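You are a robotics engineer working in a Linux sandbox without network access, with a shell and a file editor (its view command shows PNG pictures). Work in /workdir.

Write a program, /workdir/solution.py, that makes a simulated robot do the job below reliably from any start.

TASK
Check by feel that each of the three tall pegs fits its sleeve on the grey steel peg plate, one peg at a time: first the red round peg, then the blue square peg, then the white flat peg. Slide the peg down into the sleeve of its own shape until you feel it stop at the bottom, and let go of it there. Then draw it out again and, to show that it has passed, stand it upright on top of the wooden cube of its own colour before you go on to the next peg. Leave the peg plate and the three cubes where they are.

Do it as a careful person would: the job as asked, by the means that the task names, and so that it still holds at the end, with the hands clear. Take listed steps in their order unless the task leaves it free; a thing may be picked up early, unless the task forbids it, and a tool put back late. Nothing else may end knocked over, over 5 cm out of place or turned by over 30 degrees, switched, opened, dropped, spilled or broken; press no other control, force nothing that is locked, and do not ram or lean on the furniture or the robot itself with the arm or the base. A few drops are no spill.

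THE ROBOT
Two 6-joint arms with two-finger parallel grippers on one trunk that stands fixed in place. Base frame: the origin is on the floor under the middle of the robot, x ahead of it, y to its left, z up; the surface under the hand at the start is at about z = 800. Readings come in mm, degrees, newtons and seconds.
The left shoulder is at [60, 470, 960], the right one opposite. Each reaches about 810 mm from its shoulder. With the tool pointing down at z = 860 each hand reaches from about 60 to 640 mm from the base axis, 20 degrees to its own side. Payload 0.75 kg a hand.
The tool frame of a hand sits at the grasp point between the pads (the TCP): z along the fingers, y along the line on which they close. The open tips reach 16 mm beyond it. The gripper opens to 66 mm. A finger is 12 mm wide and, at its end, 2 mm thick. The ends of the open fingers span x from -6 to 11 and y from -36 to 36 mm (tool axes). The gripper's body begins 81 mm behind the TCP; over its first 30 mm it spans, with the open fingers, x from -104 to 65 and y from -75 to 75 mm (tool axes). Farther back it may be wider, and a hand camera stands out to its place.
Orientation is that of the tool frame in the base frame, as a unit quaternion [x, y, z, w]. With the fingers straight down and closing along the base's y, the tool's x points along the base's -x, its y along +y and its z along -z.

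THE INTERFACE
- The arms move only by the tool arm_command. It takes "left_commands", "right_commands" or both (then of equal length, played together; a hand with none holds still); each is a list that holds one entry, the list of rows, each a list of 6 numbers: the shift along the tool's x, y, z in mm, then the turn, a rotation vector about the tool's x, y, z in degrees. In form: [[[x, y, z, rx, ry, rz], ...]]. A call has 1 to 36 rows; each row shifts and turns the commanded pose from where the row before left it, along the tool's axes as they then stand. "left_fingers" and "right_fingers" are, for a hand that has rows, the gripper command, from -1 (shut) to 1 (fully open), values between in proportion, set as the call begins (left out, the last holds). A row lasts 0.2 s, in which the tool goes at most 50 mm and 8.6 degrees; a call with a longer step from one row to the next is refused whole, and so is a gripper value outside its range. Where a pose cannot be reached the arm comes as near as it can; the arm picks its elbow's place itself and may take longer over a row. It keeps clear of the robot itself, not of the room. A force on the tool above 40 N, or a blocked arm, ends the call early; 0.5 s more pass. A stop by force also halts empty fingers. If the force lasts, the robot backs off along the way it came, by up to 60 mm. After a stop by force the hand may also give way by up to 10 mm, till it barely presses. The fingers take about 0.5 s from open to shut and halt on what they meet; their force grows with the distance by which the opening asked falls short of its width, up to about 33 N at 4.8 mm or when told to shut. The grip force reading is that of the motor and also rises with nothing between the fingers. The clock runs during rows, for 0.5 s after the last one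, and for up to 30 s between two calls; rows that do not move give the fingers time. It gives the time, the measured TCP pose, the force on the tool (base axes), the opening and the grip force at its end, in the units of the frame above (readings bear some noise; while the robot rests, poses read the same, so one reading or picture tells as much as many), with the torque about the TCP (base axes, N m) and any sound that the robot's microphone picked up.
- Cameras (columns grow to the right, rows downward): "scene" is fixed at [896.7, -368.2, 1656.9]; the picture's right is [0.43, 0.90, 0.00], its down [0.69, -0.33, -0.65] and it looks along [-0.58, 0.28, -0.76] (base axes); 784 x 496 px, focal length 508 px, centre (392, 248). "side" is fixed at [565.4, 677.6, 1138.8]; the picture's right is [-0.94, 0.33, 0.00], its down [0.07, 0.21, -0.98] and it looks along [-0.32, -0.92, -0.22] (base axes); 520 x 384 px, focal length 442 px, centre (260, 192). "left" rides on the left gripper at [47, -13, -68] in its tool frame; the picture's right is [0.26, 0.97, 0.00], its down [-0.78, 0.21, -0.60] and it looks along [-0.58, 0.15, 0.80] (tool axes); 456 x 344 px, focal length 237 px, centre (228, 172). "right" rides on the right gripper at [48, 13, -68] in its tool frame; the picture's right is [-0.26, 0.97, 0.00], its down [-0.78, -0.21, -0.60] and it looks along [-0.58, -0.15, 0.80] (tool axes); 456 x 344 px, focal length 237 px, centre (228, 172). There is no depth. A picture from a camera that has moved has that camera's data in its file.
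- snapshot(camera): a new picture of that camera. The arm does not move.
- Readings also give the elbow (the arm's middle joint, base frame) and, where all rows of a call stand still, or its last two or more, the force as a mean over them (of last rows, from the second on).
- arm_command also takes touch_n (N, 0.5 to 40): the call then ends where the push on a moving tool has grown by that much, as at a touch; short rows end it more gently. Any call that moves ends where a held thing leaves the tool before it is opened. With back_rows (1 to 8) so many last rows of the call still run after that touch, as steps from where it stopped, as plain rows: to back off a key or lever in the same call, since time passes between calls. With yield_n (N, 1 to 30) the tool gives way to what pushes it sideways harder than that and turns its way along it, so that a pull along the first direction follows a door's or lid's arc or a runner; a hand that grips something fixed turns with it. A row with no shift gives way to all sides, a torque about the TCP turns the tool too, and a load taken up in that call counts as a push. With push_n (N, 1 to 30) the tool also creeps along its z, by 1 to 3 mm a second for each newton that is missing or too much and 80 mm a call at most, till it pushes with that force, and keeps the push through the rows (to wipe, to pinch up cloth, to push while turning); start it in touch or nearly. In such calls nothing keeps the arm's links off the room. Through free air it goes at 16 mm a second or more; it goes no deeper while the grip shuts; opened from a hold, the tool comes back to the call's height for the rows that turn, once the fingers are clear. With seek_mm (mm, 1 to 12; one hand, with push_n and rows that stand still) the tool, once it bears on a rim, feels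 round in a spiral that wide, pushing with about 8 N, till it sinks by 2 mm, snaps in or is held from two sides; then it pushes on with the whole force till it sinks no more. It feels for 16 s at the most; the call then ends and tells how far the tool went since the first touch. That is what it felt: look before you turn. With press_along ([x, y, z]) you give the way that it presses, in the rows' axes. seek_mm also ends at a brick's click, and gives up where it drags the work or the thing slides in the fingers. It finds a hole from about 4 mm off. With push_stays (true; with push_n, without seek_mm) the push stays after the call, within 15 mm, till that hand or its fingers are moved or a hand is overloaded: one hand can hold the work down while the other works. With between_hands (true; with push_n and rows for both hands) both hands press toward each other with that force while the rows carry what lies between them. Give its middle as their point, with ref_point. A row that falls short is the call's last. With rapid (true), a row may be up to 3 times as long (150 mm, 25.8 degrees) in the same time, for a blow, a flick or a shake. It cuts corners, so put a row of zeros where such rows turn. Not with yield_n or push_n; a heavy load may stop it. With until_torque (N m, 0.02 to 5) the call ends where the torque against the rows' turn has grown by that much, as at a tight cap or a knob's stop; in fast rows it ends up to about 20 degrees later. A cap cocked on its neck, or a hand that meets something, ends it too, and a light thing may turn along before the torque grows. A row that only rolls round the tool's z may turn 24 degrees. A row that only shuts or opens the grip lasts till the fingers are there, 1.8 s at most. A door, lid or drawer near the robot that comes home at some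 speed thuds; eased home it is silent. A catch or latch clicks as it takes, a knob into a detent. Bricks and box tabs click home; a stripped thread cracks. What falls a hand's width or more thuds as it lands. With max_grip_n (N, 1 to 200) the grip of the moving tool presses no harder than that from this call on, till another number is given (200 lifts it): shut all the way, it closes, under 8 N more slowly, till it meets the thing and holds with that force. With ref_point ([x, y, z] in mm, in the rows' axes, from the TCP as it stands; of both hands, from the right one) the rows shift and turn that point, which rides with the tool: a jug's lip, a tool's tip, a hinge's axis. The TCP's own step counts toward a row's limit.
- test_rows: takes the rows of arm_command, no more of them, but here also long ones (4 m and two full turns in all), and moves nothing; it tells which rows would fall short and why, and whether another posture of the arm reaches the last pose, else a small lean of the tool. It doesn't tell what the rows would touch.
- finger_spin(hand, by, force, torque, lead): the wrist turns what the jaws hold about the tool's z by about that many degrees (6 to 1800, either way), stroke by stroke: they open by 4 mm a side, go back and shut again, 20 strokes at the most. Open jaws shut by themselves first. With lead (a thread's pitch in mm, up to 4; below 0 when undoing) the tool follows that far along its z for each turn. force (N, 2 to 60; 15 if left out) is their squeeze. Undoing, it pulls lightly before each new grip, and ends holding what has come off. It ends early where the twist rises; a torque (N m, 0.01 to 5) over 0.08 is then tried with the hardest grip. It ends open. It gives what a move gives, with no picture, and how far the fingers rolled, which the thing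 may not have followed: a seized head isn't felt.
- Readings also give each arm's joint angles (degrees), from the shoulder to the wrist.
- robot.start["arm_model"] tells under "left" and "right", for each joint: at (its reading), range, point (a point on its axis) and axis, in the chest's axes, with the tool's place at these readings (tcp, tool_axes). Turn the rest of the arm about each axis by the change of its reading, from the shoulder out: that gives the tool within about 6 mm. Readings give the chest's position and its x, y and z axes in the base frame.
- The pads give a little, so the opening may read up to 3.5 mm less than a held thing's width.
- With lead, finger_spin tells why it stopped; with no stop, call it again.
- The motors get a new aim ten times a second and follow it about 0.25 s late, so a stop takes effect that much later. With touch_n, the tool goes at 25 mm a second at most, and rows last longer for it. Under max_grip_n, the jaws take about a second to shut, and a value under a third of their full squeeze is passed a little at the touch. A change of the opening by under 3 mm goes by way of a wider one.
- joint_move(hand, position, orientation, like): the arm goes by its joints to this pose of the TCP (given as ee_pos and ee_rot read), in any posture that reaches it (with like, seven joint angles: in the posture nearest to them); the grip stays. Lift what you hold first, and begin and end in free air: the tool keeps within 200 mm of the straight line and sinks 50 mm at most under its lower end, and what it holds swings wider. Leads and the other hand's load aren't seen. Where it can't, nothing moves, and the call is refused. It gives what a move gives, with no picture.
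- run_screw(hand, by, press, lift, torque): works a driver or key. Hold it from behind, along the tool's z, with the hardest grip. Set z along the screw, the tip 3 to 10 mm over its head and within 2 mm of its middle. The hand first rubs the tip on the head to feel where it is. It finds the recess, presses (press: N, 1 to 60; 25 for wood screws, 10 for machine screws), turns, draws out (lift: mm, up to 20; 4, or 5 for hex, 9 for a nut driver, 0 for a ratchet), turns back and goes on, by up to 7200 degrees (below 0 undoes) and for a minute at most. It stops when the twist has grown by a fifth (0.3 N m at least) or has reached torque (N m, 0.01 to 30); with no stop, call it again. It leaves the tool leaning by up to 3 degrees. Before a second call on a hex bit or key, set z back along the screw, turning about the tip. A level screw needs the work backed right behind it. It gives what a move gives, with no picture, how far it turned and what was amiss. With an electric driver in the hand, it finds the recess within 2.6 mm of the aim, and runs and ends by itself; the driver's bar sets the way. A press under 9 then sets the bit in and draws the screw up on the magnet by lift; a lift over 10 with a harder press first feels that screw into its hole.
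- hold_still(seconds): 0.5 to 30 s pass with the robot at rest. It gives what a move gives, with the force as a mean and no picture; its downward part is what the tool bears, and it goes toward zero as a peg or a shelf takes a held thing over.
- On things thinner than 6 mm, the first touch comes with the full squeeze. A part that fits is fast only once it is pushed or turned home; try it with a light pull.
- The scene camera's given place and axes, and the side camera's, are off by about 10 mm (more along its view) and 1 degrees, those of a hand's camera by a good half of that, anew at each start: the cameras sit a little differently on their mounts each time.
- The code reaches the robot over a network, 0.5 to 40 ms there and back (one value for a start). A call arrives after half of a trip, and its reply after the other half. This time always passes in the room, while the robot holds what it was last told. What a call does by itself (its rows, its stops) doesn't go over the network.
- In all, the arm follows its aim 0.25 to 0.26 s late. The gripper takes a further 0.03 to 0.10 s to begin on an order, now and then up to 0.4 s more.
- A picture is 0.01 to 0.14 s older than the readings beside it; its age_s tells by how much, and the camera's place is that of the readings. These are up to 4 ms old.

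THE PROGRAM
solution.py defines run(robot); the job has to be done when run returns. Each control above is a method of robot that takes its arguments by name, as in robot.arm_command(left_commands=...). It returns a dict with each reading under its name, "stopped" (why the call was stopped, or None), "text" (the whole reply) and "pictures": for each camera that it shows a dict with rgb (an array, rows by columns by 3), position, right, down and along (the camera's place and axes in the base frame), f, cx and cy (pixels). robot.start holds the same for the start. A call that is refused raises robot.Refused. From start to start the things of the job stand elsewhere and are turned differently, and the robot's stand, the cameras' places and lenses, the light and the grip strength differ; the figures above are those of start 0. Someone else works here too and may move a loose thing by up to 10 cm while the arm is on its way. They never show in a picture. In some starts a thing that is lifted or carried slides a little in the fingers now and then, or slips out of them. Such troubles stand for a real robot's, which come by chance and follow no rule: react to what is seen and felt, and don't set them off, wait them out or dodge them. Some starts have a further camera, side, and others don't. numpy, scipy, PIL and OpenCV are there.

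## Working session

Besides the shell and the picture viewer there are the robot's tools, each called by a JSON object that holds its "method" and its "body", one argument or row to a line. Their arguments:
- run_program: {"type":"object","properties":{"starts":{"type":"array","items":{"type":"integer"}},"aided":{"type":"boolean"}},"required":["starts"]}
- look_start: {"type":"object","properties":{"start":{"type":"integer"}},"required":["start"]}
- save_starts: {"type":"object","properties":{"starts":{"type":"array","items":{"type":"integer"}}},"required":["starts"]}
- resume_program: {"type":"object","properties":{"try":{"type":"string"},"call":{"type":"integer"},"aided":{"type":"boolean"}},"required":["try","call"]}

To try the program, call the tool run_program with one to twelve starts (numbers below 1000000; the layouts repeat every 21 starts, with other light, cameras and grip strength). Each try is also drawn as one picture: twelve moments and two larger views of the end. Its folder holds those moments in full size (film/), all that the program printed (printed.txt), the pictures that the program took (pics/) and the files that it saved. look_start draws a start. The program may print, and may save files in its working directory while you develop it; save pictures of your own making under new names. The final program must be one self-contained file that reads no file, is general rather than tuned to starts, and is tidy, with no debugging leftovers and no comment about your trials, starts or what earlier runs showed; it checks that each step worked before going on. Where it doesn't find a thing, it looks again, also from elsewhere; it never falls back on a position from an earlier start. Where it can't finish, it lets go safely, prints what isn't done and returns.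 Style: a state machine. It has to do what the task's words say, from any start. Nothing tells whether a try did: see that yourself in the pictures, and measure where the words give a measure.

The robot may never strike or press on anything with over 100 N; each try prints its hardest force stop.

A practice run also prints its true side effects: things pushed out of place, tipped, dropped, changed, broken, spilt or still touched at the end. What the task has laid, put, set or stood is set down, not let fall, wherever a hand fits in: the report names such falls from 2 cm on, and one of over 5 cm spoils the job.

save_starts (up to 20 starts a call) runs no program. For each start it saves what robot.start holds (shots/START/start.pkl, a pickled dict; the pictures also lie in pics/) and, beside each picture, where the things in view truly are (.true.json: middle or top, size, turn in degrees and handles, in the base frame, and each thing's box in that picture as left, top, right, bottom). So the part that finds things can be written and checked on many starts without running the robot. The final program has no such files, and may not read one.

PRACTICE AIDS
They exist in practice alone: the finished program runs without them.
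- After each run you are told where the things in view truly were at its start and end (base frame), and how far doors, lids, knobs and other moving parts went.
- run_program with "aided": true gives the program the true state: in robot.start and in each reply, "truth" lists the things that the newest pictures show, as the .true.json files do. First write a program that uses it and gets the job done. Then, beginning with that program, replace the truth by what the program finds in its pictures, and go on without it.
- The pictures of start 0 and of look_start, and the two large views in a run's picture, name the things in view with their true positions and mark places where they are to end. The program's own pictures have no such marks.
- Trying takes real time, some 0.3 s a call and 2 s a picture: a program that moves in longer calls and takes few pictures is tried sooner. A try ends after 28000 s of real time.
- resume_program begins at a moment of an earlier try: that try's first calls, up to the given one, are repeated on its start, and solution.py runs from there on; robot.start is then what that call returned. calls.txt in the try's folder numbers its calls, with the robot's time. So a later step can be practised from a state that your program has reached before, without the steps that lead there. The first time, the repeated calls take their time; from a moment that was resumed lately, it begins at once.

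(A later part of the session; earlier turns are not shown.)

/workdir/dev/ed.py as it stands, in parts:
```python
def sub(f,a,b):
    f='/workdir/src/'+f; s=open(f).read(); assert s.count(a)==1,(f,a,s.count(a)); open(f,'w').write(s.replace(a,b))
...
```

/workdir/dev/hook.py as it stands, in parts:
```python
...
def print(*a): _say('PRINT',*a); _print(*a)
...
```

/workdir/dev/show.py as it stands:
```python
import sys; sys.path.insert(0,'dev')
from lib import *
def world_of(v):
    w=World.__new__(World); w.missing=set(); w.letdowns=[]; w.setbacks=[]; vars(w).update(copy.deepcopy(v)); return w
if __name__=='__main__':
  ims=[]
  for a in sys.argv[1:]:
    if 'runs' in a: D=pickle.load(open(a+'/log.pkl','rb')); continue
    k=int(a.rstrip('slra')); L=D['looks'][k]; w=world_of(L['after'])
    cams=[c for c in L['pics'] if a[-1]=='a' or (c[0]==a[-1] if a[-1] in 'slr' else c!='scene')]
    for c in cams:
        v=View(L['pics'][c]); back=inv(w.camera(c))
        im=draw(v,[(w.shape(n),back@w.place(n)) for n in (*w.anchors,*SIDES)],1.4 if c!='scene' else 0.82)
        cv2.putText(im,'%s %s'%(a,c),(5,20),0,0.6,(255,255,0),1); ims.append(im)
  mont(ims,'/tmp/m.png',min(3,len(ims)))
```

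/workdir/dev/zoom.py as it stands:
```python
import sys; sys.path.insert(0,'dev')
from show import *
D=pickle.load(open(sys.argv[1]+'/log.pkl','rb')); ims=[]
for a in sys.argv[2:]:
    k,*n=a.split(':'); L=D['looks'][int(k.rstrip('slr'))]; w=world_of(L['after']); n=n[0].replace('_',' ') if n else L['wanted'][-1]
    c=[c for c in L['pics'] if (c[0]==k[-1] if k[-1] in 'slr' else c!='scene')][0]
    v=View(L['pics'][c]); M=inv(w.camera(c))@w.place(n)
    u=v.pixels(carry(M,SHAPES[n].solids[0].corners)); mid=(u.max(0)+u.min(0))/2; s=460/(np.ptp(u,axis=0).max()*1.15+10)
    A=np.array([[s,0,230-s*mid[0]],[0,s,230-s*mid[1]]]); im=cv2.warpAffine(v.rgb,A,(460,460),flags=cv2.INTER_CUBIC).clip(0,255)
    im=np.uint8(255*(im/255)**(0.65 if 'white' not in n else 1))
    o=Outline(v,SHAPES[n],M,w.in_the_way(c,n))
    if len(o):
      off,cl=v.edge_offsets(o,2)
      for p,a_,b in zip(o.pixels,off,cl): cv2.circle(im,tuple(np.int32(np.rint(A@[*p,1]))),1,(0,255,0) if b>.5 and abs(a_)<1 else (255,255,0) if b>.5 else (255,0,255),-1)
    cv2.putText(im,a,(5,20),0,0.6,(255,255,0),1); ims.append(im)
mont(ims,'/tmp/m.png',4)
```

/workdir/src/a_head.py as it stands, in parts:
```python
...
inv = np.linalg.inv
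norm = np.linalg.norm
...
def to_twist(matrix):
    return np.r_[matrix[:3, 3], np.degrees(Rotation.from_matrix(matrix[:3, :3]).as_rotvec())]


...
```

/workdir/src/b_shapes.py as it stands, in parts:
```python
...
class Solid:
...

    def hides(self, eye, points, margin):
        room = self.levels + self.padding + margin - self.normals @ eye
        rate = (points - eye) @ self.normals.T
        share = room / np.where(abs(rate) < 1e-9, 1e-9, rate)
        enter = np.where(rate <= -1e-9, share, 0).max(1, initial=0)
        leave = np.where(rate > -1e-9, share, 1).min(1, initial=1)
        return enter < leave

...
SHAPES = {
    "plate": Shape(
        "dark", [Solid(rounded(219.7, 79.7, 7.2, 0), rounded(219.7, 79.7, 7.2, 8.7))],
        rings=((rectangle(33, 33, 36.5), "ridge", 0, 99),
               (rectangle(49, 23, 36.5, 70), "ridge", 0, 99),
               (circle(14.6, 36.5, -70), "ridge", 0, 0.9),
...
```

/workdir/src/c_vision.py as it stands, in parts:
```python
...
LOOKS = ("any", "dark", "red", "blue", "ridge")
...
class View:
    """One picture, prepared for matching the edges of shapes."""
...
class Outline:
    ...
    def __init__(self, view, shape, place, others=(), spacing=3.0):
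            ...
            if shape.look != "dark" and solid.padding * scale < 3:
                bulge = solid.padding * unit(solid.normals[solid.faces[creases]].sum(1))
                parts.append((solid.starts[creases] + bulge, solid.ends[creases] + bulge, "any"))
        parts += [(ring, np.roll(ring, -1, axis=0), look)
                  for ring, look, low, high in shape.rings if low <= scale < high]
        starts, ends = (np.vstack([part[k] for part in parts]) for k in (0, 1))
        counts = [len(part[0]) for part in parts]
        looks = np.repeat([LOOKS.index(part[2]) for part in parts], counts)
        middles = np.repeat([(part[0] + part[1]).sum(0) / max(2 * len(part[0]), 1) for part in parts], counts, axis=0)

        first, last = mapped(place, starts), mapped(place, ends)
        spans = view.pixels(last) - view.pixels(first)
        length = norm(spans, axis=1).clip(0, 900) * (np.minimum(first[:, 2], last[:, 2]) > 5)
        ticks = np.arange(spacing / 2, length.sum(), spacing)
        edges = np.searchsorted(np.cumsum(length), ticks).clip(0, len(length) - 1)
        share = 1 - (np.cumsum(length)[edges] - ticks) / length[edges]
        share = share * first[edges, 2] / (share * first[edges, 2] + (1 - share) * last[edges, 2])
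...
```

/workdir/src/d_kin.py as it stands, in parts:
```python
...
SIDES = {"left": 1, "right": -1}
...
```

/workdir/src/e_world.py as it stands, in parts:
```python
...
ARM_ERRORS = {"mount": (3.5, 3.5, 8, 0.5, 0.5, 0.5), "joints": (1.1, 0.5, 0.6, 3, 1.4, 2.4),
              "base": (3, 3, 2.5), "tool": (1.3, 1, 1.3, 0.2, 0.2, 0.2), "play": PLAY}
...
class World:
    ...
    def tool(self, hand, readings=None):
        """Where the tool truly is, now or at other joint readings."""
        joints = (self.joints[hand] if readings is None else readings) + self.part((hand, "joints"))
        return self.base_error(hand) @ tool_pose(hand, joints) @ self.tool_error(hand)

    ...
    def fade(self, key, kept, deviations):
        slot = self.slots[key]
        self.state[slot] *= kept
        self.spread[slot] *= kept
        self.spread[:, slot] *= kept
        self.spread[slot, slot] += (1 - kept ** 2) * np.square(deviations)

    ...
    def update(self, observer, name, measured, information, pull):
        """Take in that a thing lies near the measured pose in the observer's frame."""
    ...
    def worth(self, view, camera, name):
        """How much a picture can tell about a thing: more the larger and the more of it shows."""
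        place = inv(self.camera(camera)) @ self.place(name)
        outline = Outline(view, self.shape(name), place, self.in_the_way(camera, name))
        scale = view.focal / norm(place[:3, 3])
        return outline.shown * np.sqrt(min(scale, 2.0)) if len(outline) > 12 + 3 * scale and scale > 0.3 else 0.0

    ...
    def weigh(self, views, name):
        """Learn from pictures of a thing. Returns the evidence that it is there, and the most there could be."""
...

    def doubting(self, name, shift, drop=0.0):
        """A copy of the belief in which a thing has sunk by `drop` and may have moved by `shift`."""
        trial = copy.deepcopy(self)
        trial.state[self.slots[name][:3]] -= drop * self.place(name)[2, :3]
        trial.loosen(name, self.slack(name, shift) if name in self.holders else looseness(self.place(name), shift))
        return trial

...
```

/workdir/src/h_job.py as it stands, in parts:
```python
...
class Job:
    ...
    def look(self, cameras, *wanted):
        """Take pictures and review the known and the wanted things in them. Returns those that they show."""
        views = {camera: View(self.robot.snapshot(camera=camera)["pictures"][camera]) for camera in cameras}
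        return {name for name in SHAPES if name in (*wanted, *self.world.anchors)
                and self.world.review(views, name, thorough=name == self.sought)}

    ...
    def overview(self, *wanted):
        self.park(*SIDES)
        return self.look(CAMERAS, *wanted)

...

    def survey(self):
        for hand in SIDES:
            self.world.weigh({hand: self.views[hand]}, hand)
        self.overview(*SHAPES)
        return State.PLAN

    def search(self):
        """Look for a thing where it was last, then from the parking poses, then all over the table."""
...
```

View /tmp/m.png

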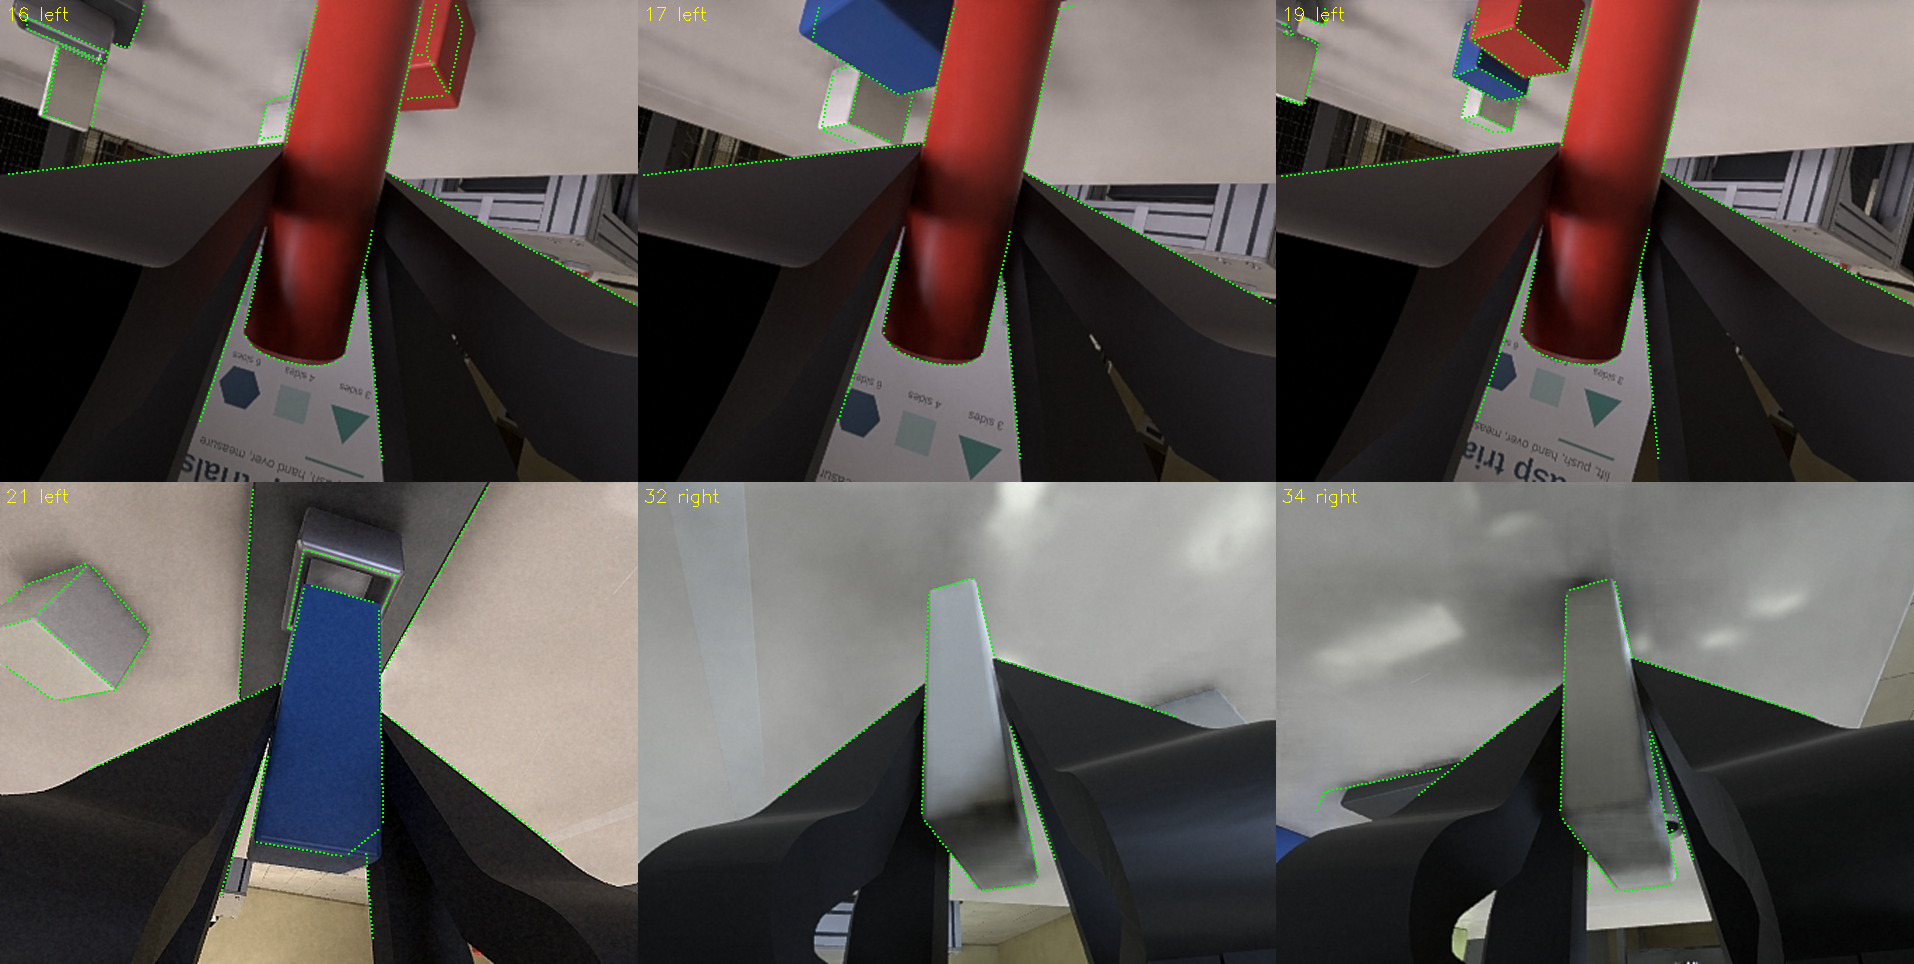

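```bash
cd /workdir && export OMP_NUM_THREADS=1 && python3 dev/show.py runs/016_start63 8 9 13 runs/016_start82 30 31 0r; grep -h "look#\|plan \|PRINT" runs/016_start82/trace.txt | sed -n '1p;15,50p' | cut -c1-200 | grep -v "look#2[0-8]\|look#1[0-6]"; grep "look#0" runs/016_start82/trace.txt | sed "s/\['[^]]*\]//g"
```

```text
   look#0 33s  plate [-2.2  0.8 -0.5] ['0.55/0.76', '0.44/0.75', '-0.02/1.05'] | red cube [0.7 2.2 0. ] ['0.64/1.15', '0.64/1.15', '-0.30/0.82'] | blue cube [ 1.1  0.9 -0. ] ['0.63/1.15', '0.63/1.15',
   plan left tilt 38 w 21 base red cube cost 1.0 seat [640.1 204.4 882.5]
PRINT The red peg stands on the red cube.
   plan left tilt 23 w 25 base plate cost 0.8 seat [431.2 102.2 850.5]
   look#17 2s  plate [-2.9  0.  -0.5] ['0.38/0.41'] | blue peg [-1.5 -0.9  0.2] ['0.62/0.75', '0.66/0.75', '0.68/0.75']
   plan left tilt 22 w 25 base plate cost 0.7 seat [431.2 101.8 850.5]
   look#18 1s  plate [-2.8  0.1 -0.5] ['0.58/0.67'] | blue peg [-2.5 -0.5 -0.3] ['0.76/0.86']
   look#19 2s  plate [-3.2 -0.  -0.4] ['0.39/0.41'] | blue peg [-1.6 -0.1 -0.6] ['0.74/0.86', '0.74/0.86', '0.74/0.86']
PRINT The blue peg went down to the bottom of its sleeve.
   plan left tilt 60 w 25 base blue cube cost 3.2 seat [656.6  99.1 882.4]
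   plan left tilt 59 w 25 base blue cube cost 3.0 seat [655.9  99.4 882.3]
PRINT The blue peg stands on the blue cube.
   plan right tilt 15 w 15 base None cost 3.7 seat [350.1   1.6 837.5]
   look#29 1s  white peg [-8.3 -3.8  0.1] ['0.06/1.07', '0.32/1.07', '0.75/1.07']
   plan right tilt 7 w 15 base None cost 3.7 seat [341.5  -3.2 837.5]
   look#30 1s  white peg [-8.8 -3.8  0.1] ['0.63/0.90']
   look#31 2s  plate [-3.2  2.7 -0.4] ['0.37/0.42'] | white peg [-9.2 -3.3  0.1] ['0.31/0.78', '-0.28/0.78', '0.39/0.78']
   look#32 1s  plate [-3.3  2.8 -0.5] ['0.38/0.42'] | white peg [-8.9 -3.3  5.6] ['0.40/0.68', '0.63/0.68', '0.63/0.68']
   plan right tilt 11 w 15 base None cost 3.7 seat [340.8  -2.9 837.5]
   look#33 1s  plate [-3.3  2.8 -0.5] ['0.34/0.49'] | white peg [-3.8 -6.7  5.7] ['0.63/0.69']
   look#34 1s  plate [-3.4  2.8 -0.5] ['0.35/0.47'] | white peg [-3.5 -6.1  5.4] ['0.63/0.69']
   look#0 33s  plate [-2.2  0.8 -0.5]  | red cube [0.7 2.2 0. ]  | blue cube [ 1.1  0.9 -0. ]  | red peg [-4.5  1.7 -0. ]  | blue peg [-3.2 -1.6  0. ]  | white cube [ 0.1 -0.9  0. ]  | white peg [-0.1 -2.5 -0. ] 
```

View /tmp/m.png

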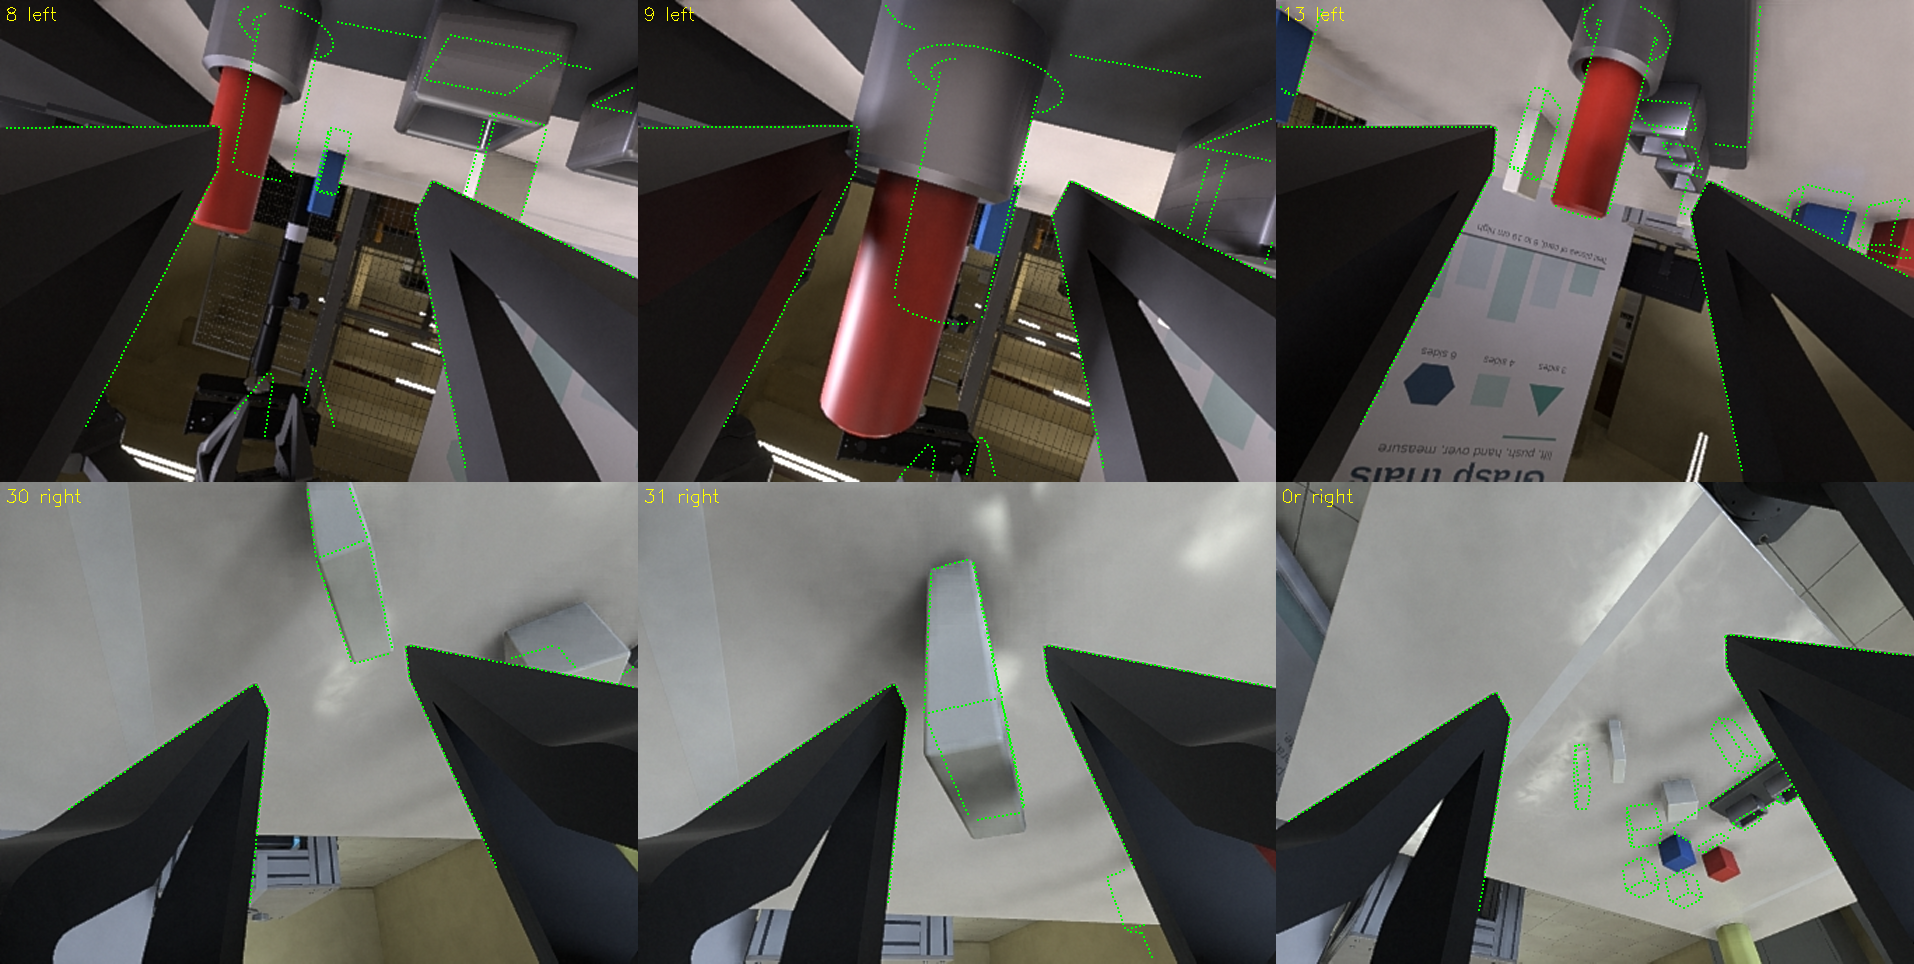

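```bash
cd /workdir && export OMP_NUM_THREADS=1 && cat > dev/agree.py <<'E'
import sys; sys.path.insert(0,'dev')
from show import *
cv2.setNumThreads(1)
def go(r):
    D=pickle.load(open(r+'/log.pkl','rb')); o=[]; allr=[]
    for k,L in enumerate(D['looks']):
        for c in set(L['pics'])&set(SIDES):
            w=world_of(L['after']); v=View(L['pics'][c])
            names=[n for n in w.anchors if n not in w.holders and w.worth(v,c,n)>0.15]
            if len(names)<2: continue
            E=np.array([w.weigh({c:v},n) for n in names]); ev,most=E.sum(0); allr.append((r,k,c,ev,most,len(names)))
            if ev<0.35*most: o.append('%d%s %.2f/%.2f(%d)'%(k,c[0],ev,most,len(names)))
    print(r[5:],len(allr),' '.join(o),flush=True); return allr
if __name__=='__main__':
    from multiprocessing import Pool
    A=sum(Pool(2).map(go,sys.argv[1:],1),[]); pickle.dump(A,open('/tmp/agree.pkl','wb'))
    print(np.percentile([a[3]/a[4] for a in A],[1,2,5,10,25,50]))
E
time python3 dev/agree.py runs/016* runs/013* runs/010* | cut -c1-220; python3 dev/show.py runs/016_start63 0a
```

```text
016_start64 36 
016_start63 47 8l -0.26/1.33(4) 9l -0.28/0.78(3) 11l -0.02/1.34(3) 12l 0.09/1.27(3) 13l 0.39/2.02(7) 14l 0.44/1.56(4) 15l 0.07/0.99(3) 16l 0.17/0.72(3) 43r 0.14/0.41(2) 49r -0.08/0.21(2)
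016_start65 32 
016_start66 42 
016_start67 31 
016_start77 25 
016_start76 38 43r 0.18/0.59(3)
016_start78 33 
016_start79 32 38r 0.12/0.43(3)
016_start81 33 
016_start80 58 
013_start44 37 
016_start82 35 0r -0.59/2.02(6) 31r 0.27/0.90(2) 87r -0.59/1.62(6)
013_start46 33 
013_start45 45 
013_start47 35 
013_start48 34 
013_start50 33 
013_start49 40 
013_start52 35 
013_start51 35 33l 0.09/0.27(2)
013_start54 37 
013_start53 50 
010_start21 33 
013_start55 50 55r 0.15/0.64(2)
010_start22 32 
010_start23 37 
010_start24 42 
010_start25 34 
010_start27 32 
010_start26 42 
010_start28 38 
010_start29 36 
010_start30 46 
010_start31 37 0r 0.48/1.48(4)
010_start32 38 6l 0.18/0.96(4)
[0.29 0.44 0.58 0.67 0.77 0.84]
real	5m58.909s
user	11m21.059s
sys	0m4.533s
```

View /tmp/m.png

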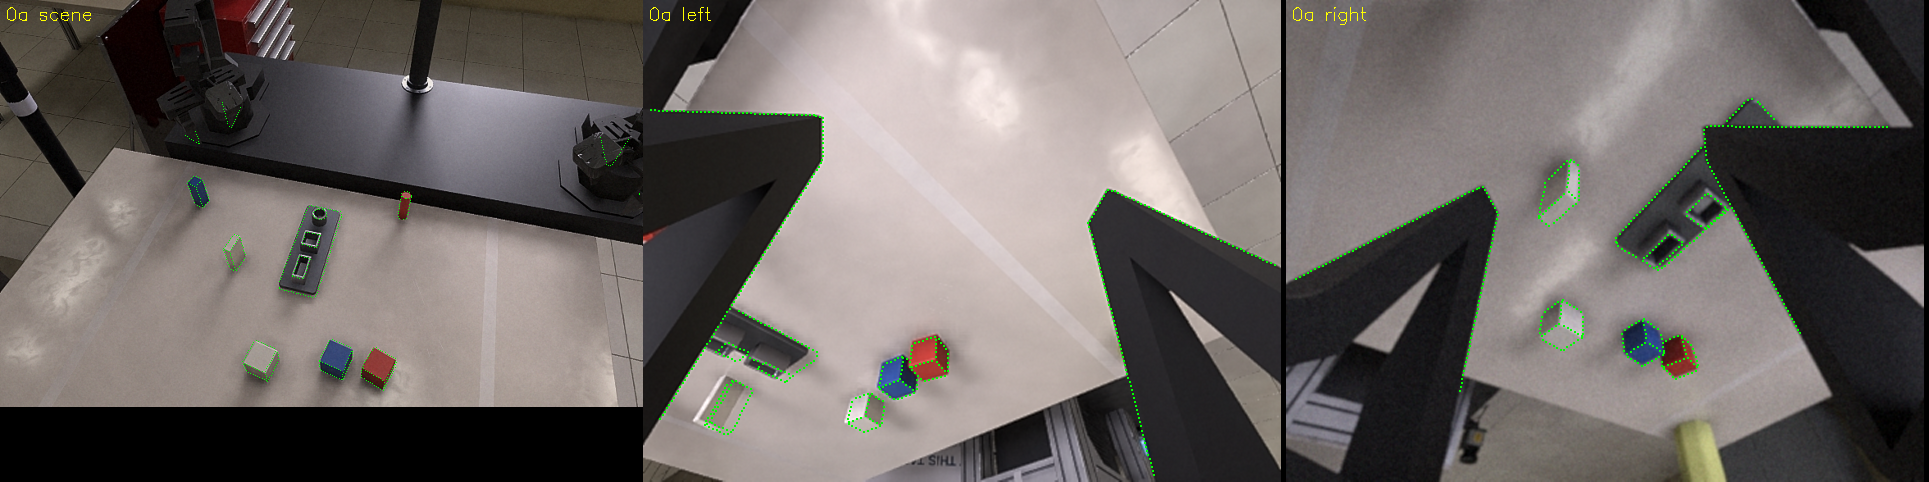

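```bash
cd /workdir && export OMP_NUM_THREADS=1 && grep -h "look#\|plan \|PRINT" runs/016_start80/trace.txt | sed -n '23,75p' | sed 's/plate \[[^|]*| //' | cut -c1-130; python3 dev/zoom.py runs/016_start80 17 18 21 30
```

```text
   look#15 1s  blue peg [-2.1  1.   0. ] ['0.98/1.11']
   look#16 1s  blue peg [-2.   1.1 -0. ] ['0.80/0.90']
   look#17 2s  blue peg [-1.5  0.  -5.7] ['0.45/0.69', '0.45/0.69', '0.45/0.69']
   look#18 2s  blue peg [-2.  -0.4 -5.3] ['0.45/0.68', '0.44/0.68', '0.44/0.68']
   plan left tilt 18 w 25 base plate cost 0.5 seat [329.  109.8 850.6]
   look#19 2s  blue peg [-0.6  0.1 -4.9] ['0.41/0.68', '0.42/0.68', '0.42/0.68']
   look#20 1s  blue peg [-0.5  0.6 -5.4] ['0.35/0.68', '0.35/0.68', '0.48/0.68']
   look#21 2s  blue peg [-0.3  0.9 -4.9] ['0.49/0.69', '0.39/0.69', '0.50/0.69']
PRINT The blue peg did not stop at its seat.
   plan left tilt 18 w 25 base plate cost 0.4 seat [329.3 109.9 850.7]
   look#22 2s  blue peg [-0.3  0.6 -5.1] ['0.42/0.69', '0.42/0.69', '0.42/0.69']
   look#23 1s  blue peg [-0.5  0.8 -5.1] ['0.47/0.69', '0.34/0.69', '0.47/0.69']
   look#24 2s  blue peg [-0.5  0.3 -5.3] ['0.44/0.69', '0.39/0.69', '0.37/0.69']
PRINT The blue peg did not stop at its seat.
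   plan left tilt 18 w 25 base plate cost 0.4 seat [329.5 109.9 850.7]
   look#25 2s  blue peg [-0.6  0.4 -4.3] ['0.42/0.69', '0.45/0.69', '0.45/0.69']
   look#26 2s  blue peg [-0.4  0.8 -3.9] ['0.48/0.69', '0.49/0.69', '0.47/0.69']
   look#27 2s  blue peg [-0.3  0.5 -4.1] ['0.51/0.69', '0.51/0.69', '0.51/0.69']
PRINT The blue peg did not stop at its seat.
   plan left tilt 20 w 25 base plate cost 0.6 seat [329.5 109.9 850.7]
   look#28 1s  blue peg [-0.4  0.8 -2.3] ['0.48/0.81', '0.66/0.81', '0.67/0.81']
   look#29 2s  blue peg [-0.3  0.9 -2.1] ['0.59/0.68', '0.60/0.68', '0.61/0.68']
   look#30 1s  blue peg [-0.4  0.9 -2. ] ['0.59/0.69', '0.59/0.69', '0.59/0.69']
   look#31 1s  blue peg [-0.7  0.8 -0.5] ['0.72/0.80']
PRINT The blue peg went down to the bottom of its sleeve.
   plan left tilt 15 w 25 base blue cube cost 0.1 seat [532.3 172.7 882.4]
   look#32 1s  blue peg [-0.7  0.7 -0.3] ['0.73/0.80']
   look#33 1s  blue peg [-0.6  1.  -0.2] ['0.44/0.53']
   look#34 1s  blue cube [ 1.1 -0.4 -0. ] ['0.44/0.45'] | blue peg [-1.2  0.4  1.2] ['-0.25/0.69', '-0.25/0.69', '-0.25/0.69']
   look#35 1s  blue cube [ 0.7 -0.1 -0.1] ['0.67/0.70'] | blue peg [-0.7 -0.   0.3] ['0.75/0.84']
   plan left tilt 15 w 25 base blue cube cost 0.2 seat [532.3 172.6 882.4]
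   look#36 3s  missing {'red peg'} blue cube [ 0.5 -0.3 -0. ] ['0.60/0.65'] | blue peg [-0.5 -0.   0.3] ['0.64/0.87', '0.70/0.87',
   look#37 2s  missing {'red peg'} blue cube [ 0.  -0.3 -0. ] ['0.60/0.72'] | blue peg [-0.  -0.7  0. ] ['0.68/0.87', '0.75/0.87',
   look#38 1s  missing {'red peg'} blue cube [ 0.1 -0.3  0. ] ['0.59/0.71'] | blue peg [-0.1 -0.5 -0.3] ['0.77/0.89']
PRINT LOWER went wrong: the blue peg is not in the fingers
   look#39 11s  blue peg [-0.5 -0.1  0. ] ['0.03/0.88', '0.05/0.92', '-0.15/1.11']
   look#40 1s  blue peg [-0.5 -0.4  0. ] ['0.89/1.01']
   plan left tilt 15 w 25 base blue cube cost 0.1 seat [532.3 172.1 882.5]
   look#41 1s  blue peg [-0.4 -0.3  0. ] ['0.91/1.06']
   look#42 1s  blue peg [-0.4 -0.1  0.1] ['0.75/0.78']
   look#43 1s  blue cube [ 0.2 -0.3 -0. ] ['0.79/0.86'] | blue peg [-0.2 -0.2  0.1] ['0.62/0.69']
   plan left tilt 15 w 25 base blue cube cost 0.1 seat [532.  172.3 882.5]
   look#44 1s  blue cube [ 0.5 -0.2  0. ] ['0.79/0.86'] | blue peg [-0.5 -0.3 -0.7] ['0.62/0.69']
   look#45 1s  blue cube [ 0.2 -0.3 -0. ] ['0.70/0.83'] | blue peg [-0.2 -0.   0.3] ['0.63/0.69']
   look#46 1s  blue cube [ 0.1 -0.3  0. ] ['0.81/0.82'] | blue peg [-0.1 -0.1 -0.5] ['0.62/0.69']
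   look#47 1s  blue peg [-0.1 -0.7  0.1] ['0.88/1.02']
PRINT The blue peg stands on the blue cube.
   plan right tilt 7 w 15 base None cost 3.1 seat [300.    9.4 837.5]
   look#48 1s  white peg [-3.  -0.  -0.1] ['0.67/0.84']
   look#49 1s  white peg [-3.  -0.  -0.1] ['0.75/0.78']
   look#50 1s  white peg [-3.   0.1 -0.8] ['0.65/0.67']
   plan right tilt 8 w 15 base None cost 3.1 seat [300.    9.6 837.5]
   look#51 1s  white peg [-1.2  0.2 -0.5] ['0.60/0.67']
```

View /tmp/m.png

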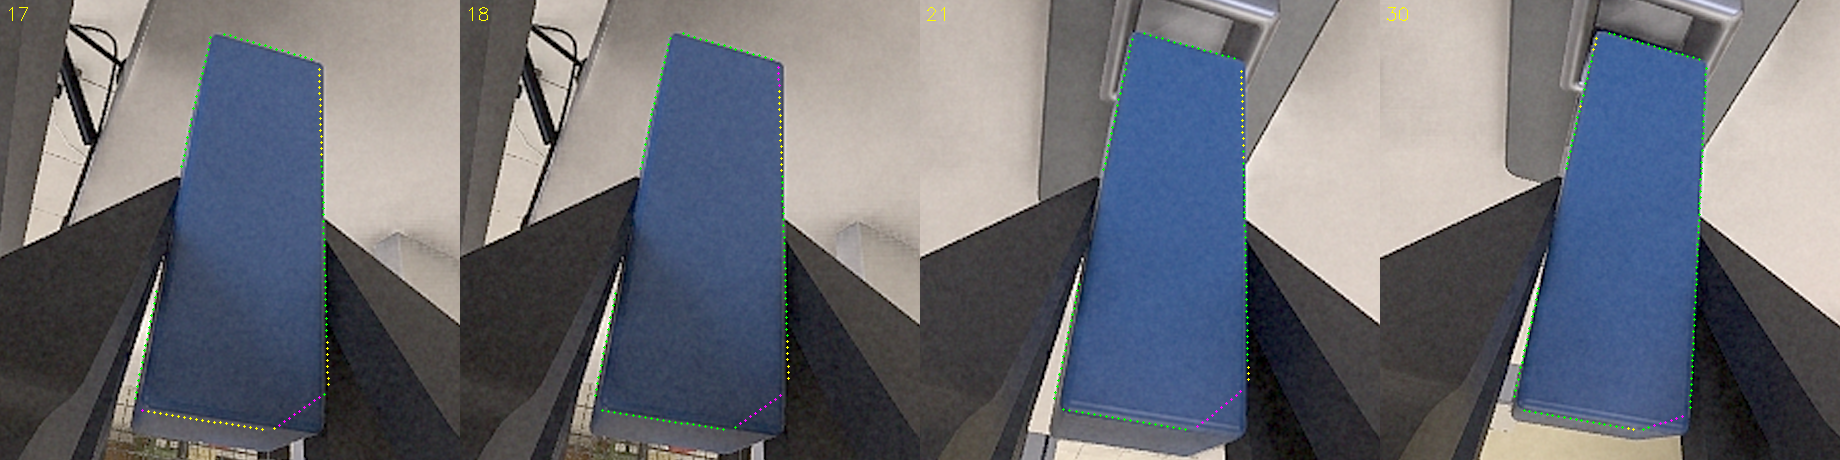

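```bash
cd /workdir && export OMP_NUM_THREADS=1 && f=runs/016_start80/trace.txt; n=$(grep -n "went wrong" $f | head -1 | cut -d: -f1); sed -n "$((n-32)),$((n+4))p" $f | cut -c1-170; python3 dev/show.py runs/016_start80 33 34 38
```

```text
   plan left tilt 15 w 25 base blue cube cost 0.1 seat [532.3 172.7 882.4]
== APPROACH call 193 cpu 91 [('blue peg', 'blue cube')]
   look#32 1s  blue peg [-0.7  0.7 -0.3] ['0.73/0.80']
     197 l to [314.5 108.8 921.5] err [ 0.2 -1.4  1. ] [-0.2   0.14 -0.36  0.32  0.24 -0.32] F [-7.5, 13.2, -1.8] w 52.9
     198 l to [328.8 108.8 871.5] err [ 0.1  1.3 -0.4] [-0.04  0.04  0.06  0.33  0.23 -0.43] F [-0.9, -0.5, 5.0] w 52.9
   look#33 1s  blue peg [-0.6  1.  -0.2] ['0.44/0.53']
     201 l to [331.5 109.1 863.9] err [-0.   1.1 -0.5] [ 0.11  0.02  0.03 -0.18  0.16  0.06] F [-0.4, 0.8, 5.4] w 52.9
== GRASP call 201 cpu 93 [('blue peg', 'blue cube')]
== LIFT call 202 cpu 93 [('blue peg', 'blue cube')]
     203 l to [331.6 110.1 905.5] err [ 0.3 -0.6 -0.3] [ 0.01  0.1  -0.1  -0.03 -0.07 -0.05] F [-0.2, 0.7, -10.1] w 24.1
   look#34 1s  blue cube [ 1.1 -0.4 -0. ] ['0.44/0.45'] | blue peg [-1.2  0.4  1.2] ['-0.25/0.69', '-0.25/0.69', '-0.25/0.69']
     206 l to [332.2 109.5 944.1] err [ 0.6 -1.9 -0.8] [-0.01  0.36 -0.38 -0.13 -0.02  0.21] F [1.0, -0.1, -9.5] w 24.1
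   look#35 1s  blue cube [ 0.7 -0.1 -0.1] ['0.67/0.70'] | blue peg [-0.7 -0.   0.3] ['0.75/0.84']
== PLAN call 208 cpu 96 [('blue peg', 'blue cube')]
   plan left tilt 15 w 25 base blue cube cost 0.2 seat [532.3 172.6 882.4]
== CARRY call 208 cpu 96 [('blue peg', 'blue cube')]
     209 l to [535.7 171.1 981.8] err [ 0.7 -1.7 -2.6] [ 0.06  0.35 -0.1  -0.49 -0.33  0.1 ] F [-8.8, 4.2, 0.2] w 23.8
   look#36 3s  missing {'red peg'} blue cube [ 0.5 -0.3 -0. ] ['0.60/0.65'] | blue peg [-0.5 -0.   0.3] ['0.64/0.87', '0.70/0.87', '0.72/0.87']
== ALIGN call 211 cpu 99 [('blue peg', 'blue cube')]
     212 l to [534.5 171.3 956.3] err [ 1.6 -0.4 -3. ] [-0.01  0.58 -0.44  0.2   0.06 -0.41] F [21.3, -14.3, 0.8] w 23.8
   look#37 2s  missing {'red peg'} blue cube [ 0.  -0.3 -0. ] ['0.60/0.72'] | blue peg [-0.  -0.7  0. ] ['0.68/0.87', '0.75/0.87', '0.71/0.87']
     215 l to [535.1 170.9 945.8] err [ 1.  -0.7  6.8] [ 0.03 -0.55 -0.21 -0.11 -0.06 -0.04] F [5.0, -3.8, 0.6] w 23.8
   look#38 1s  missing {'red peg'} blue cube [ 0.1 -0.3  0. ] ['0.59/0.71'] | blue peg [-0.1 -0.5 -0.3] ['0.77/0.89']
== LOWER call 217 cpu 103 [('blue peg', 'blue cube')]
     218 l to [535.3 170.8 948.4] err [ 0.4 -0.4 -2.2] [ 0.03  0.15  0.19 -0.11 -0.41  0.25] F [-6.5, 3.3, 1.0] w 23.8
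     219 l to [535.2 171.  946.3] err [-0.2 -0.2 -1.1] [-0.01  0.17 -0.11 -0.06  0.12  0.21] F [7.7, -4.8, 5.1] w 23.8
     220 l to [535.3 170.9 944.4] err [ 0.1 -0.5  0.8] [-0.07  0.04 -0.22  0.09  0.17 -0.26] F [5.5, -4.0, 3.7] w 23.8
     221 l to [535.3 171.  942.4] err [ 0.2 -0.5  0.7] [ 0.09 -0.02 -0.1  -0.37 -0.03  0.5 ] F [5.3, -4.1, 3.2] w 23.8
     222 l to [535.3 171.3 940.4] err [ 0.5 -0.9  0.7] [ 0.05 -0.   -0.1  -0.31 -0.16  0.46] F [7.7, -5.1, 4.4] w 23.8
     223 l to [535.1 171.5 938.4] err [ 0.2 -0.7  0.2] [ 0.05 -0.06  0.11 -0.3  -0.3   0.44] F [7.0, -5.8, 4.5] w 23.8
     !! call 224 stopped in row 3 (left hand): the held thing left the tool; the commanded pose is now the measured one ['stopped in row 3 (left hand): the held thing lef
     224 l to [535.  171.7 936.4] err [ 0.4 -0.1  1.8] [-0.03 -0.08 -0.19  0.13  0.15 -0.14] F [-0.5, -0.7, -0.6] w 0.0
PRINT LOWER went wrong: the blue peg is not in the fingers
== RECOVER call 224 cpu 103 [('blue peg', 'blue cube')]
== PLAN call 225 cpu 103 [('blue peg', 'blue cube')]
== SEARCH call 225 cpu 103 [('blue peg', 'blue cube')]
     226 l to [ 340.   339.9 1070.7] err [-3.  -0.3  4.2] [-0.17 -1.81  1.04 -0.18 -1.25 -0.26] F [11.9, -6.7, 5.0] w 36.1
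```

View /tmp/m.png

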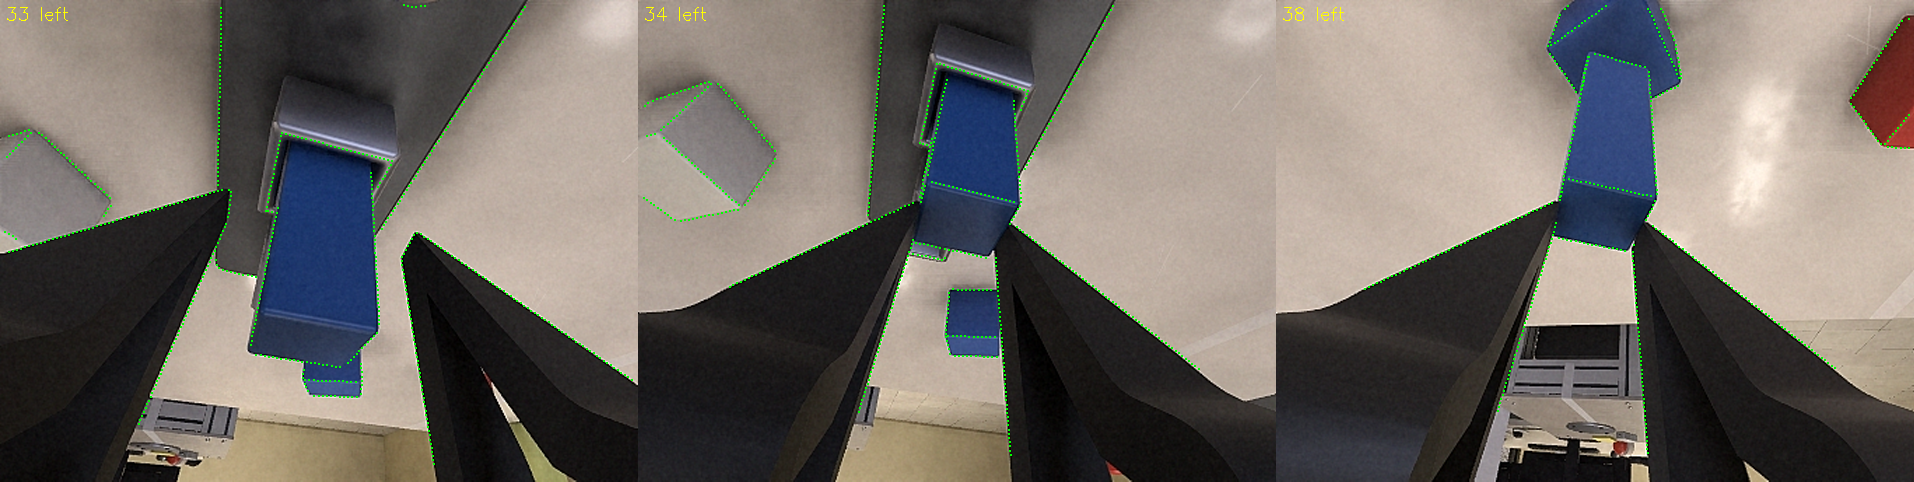

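```bash
cd /workdir && export OMP_NUM_THREADS=1 && rm -rf dev/src_v016 && cp -r src dev/src_v016 && PYTHONPATH=dev python3 - <<'E'
from ed import *
sub('b_shapes.py','''    def hides(self, eye, points, margin):''','''    def glancing(self, eye):
        """A mask of the sharp edges whose faces are seen at a flat angle, if at all."""
        heights = (self.normals @ eye - self.levels)[self.faces].max(1)
        return self.sharp & (heights < 0.4 * norm(eye - self.starts, axis=1))

    def hides(self, eye, points, margin):''')
sub('c_vision.py','''        middles = np.repeat(''','''        if solid.padding * scale >= 3:   # at a flat angle a face mirrors the room and loses its colour
            looks[:counts[0]][solid.glancing(eye)[silhouette]] = LOOKS.index("any")
        middles = np.repeat(''')
sub('e_world.py','''    def doubting(self, name, shift, drop=0.0):''','''    def recalibrate(self, view, hand):
        """If a hand's picture fits the resting things badly, try whether other errors of its arm fit them better."""
        names = [name for name in self.anchors if name not in self.holders and self.worth(view, hand, name) > 0.15]

        def fitted(first, kept):
            trial = copy.deepcopy(self)
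            for part in set(ARM_ERRORS) - {"mount"}:
                trial.fade((hand, part), kept, ARM_ERRORS[part])
            return trial, *np.transpose([trial.weigh({hand: view}, name) for name in names[first:] + names[:first]])

        if len(names) < 2:
            return
        _, evidence, most = fitted(0, 1.0)
        if evidence.sum() > 0.7 * most.sum():
            return
        trial, better, _ = max((fitted(first, kept) for first in range(len(names)) for kept in (0.0, 0.8)),
                               key=lambda result: result[1].sum())
        if better.sum() > max(evidence.sum(), 0.25 * most.sum()) + 0.15 * most.sum() and (better > 0.03).sum() > 1:
            vars(self).update(vars(trial))

    def doubting(self, name, shift, drop=0.0):''')
sub('h_job.py','''        return {name for name in SHAPES if name in (*wanted''','''        for hand in sorted(set(cameras) & set(SIDES)):
            self.world.recalibrate(views[hand], hand)
        return {name for name in SHAPES if name in (*wanted''')
sub('h_job.py','''    def survey(self):
        for hand in SIDES:
            self.world.weigh({hand: self.views[hand]}, hand)
        self.overview(*SHAPES)
''','''    def survey(self):
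        """Find the fingers in their cameras' pictures, then the things; the second look checks the first."""
        for hand in SIDES:
            self.world.weigh({hand: self.views[hand]}, hand)
        for _ in range(2):
            self.overview(*SHAPES)
''')
E
cat > dev/t_recal.py <<'E'
import sys; sys.path.insert(0,'dev')
from show import *
cv2.setNumThreads(1); np.set_printoptions(precision=1)
def agree(w,v,c):
    w=copy.deepcopy(w); names=[n for n in w.anchors if n not in w.holders and w.worth(v,c,n)>0.15]
    return '%.2f/%.2f'%tuple(np.sum([w.weigh({c:v},n) for n in names],0))
def go(r):
    D=pickle.load(open(r+'/log.pkl','rb')); o=[]; T=0
    for k,L in enumerate(D['looks']):
        for c in sorted(set(L['pics'])&set(SIDES)):
            w=world_of(L['before' if k else 'after']); b=copy.deepcopy(w); v=View(L['pics'][c]); t=time.process_time()
            w.recalibrate(v,c); T+=time.process_time()-t
            if not np.array_equal(w.state,b.state): o.append('\n   %d%s %s -> %s %s'%(k,c[0],agree(b,v,c),agree(w,v,c),to_twist(inv(b.tool(c))@w.tool(c))))
    print(r[5:],'%.0fs'%T,*o,flush=True)
if __name__=='__main__':
    from multiprocessing import Pool
    Pool(2).map(go,sys.argv[1:],1)
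E
time python3 dev/t_recal.py runs/016* runs/010_start3[12]
```

```text
016_start64 23s
016_start65 26s
016_start63 54s 
   0l 0.83/1.44 -> 1.32/1.44 [-17.1   4.2  20.5   0.6  -1.   -0.6] 
   8l -0.12/1.28 -> 0.90/1.11 [33.1 20.4 12.1 -2.2  1.5 -2.8] 
   9l -0.28/0.78 -> 0.70/0.84 [18.9  3.1 14.   1.7  0.6 -2.1] 
   11l -0.26/1.35 -> 1.17/1.32 [16.6  4.6 14.2  1.4  0.8 -2. ] 
   12l -0.28/0.77 -> 0.74/0.85 [15.9  3.3 12.6  1.2  0.6 -1.9] 
   13l 0.19/2.06 -> 1.38/1.74 [17.   1.4 11.8  2.2  2.1  0.2] 
   15l 0.09/1.03 -> 0.69/0.82 [11.  -0.3 15.4  0.6  0.9  0.7] 
   16l 0.20/0.64 -> 0.50/0.52 [ 5.2 -0.2 12.1 -0.1  1.  -1.3] 
   17l 0.00/0.48 -> 0.45/0.49 [ 4.9 -1.7 15.2 -0.3  0.6 -1.3]
016_start67 19s 
   0r 0.42/0.67 -> 0.42/0.67 [ 0.4 -1.5  0.4  0.1 -0.1 -0.2]
016_start66 30s
016_start77 16s 
   4l 0.20/0.34 -> 0.20/0.34 [-0.  -0.5  0.3  0.  -0.  -0.1]
016_start76 26s
016_start78 18s
016_start79 29s
016_start80 33s 
   52r 0.35/0.55 -> 0.38/0.53 [-0.3  1.6  2.   0.7  0.1  0.2]
016_start81 19s
010_start31 27s 
   0r 0.48/1.48 -> 1.24/1.47 [ 6.2 -1.8  0.1 -0.7 -1.4  0.2] 
   29r 0.56/1.03 -> 0.74/1.02 [ 3.4  1.7 -2.9  1.4 -0.3  1.3]
016_start82 49s 
   0r -0.59/2.02 -> 1.29/1.55 [ -5.6 -14.8  -6.1   2.8  -2.    4.7] 
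   70l 0.32/0.79 -> 0.51/0.80 [-0.9 -1.2 -1.  -0.1  0.1 -0.9] 
   83l 0.87/1.35 -> 1.01/1.37 [ 1.7  0.2 -0.5  0.3 -0.3  0.4] 
   87r -0.59/1.62 -> 1.42/1.61 [ -4.3 -12.9  -1.4   3.2  -1.8   2.7]
010_start32 32s
real	3m49.578s
user	7m18.581s
sys	0m3.621s
```

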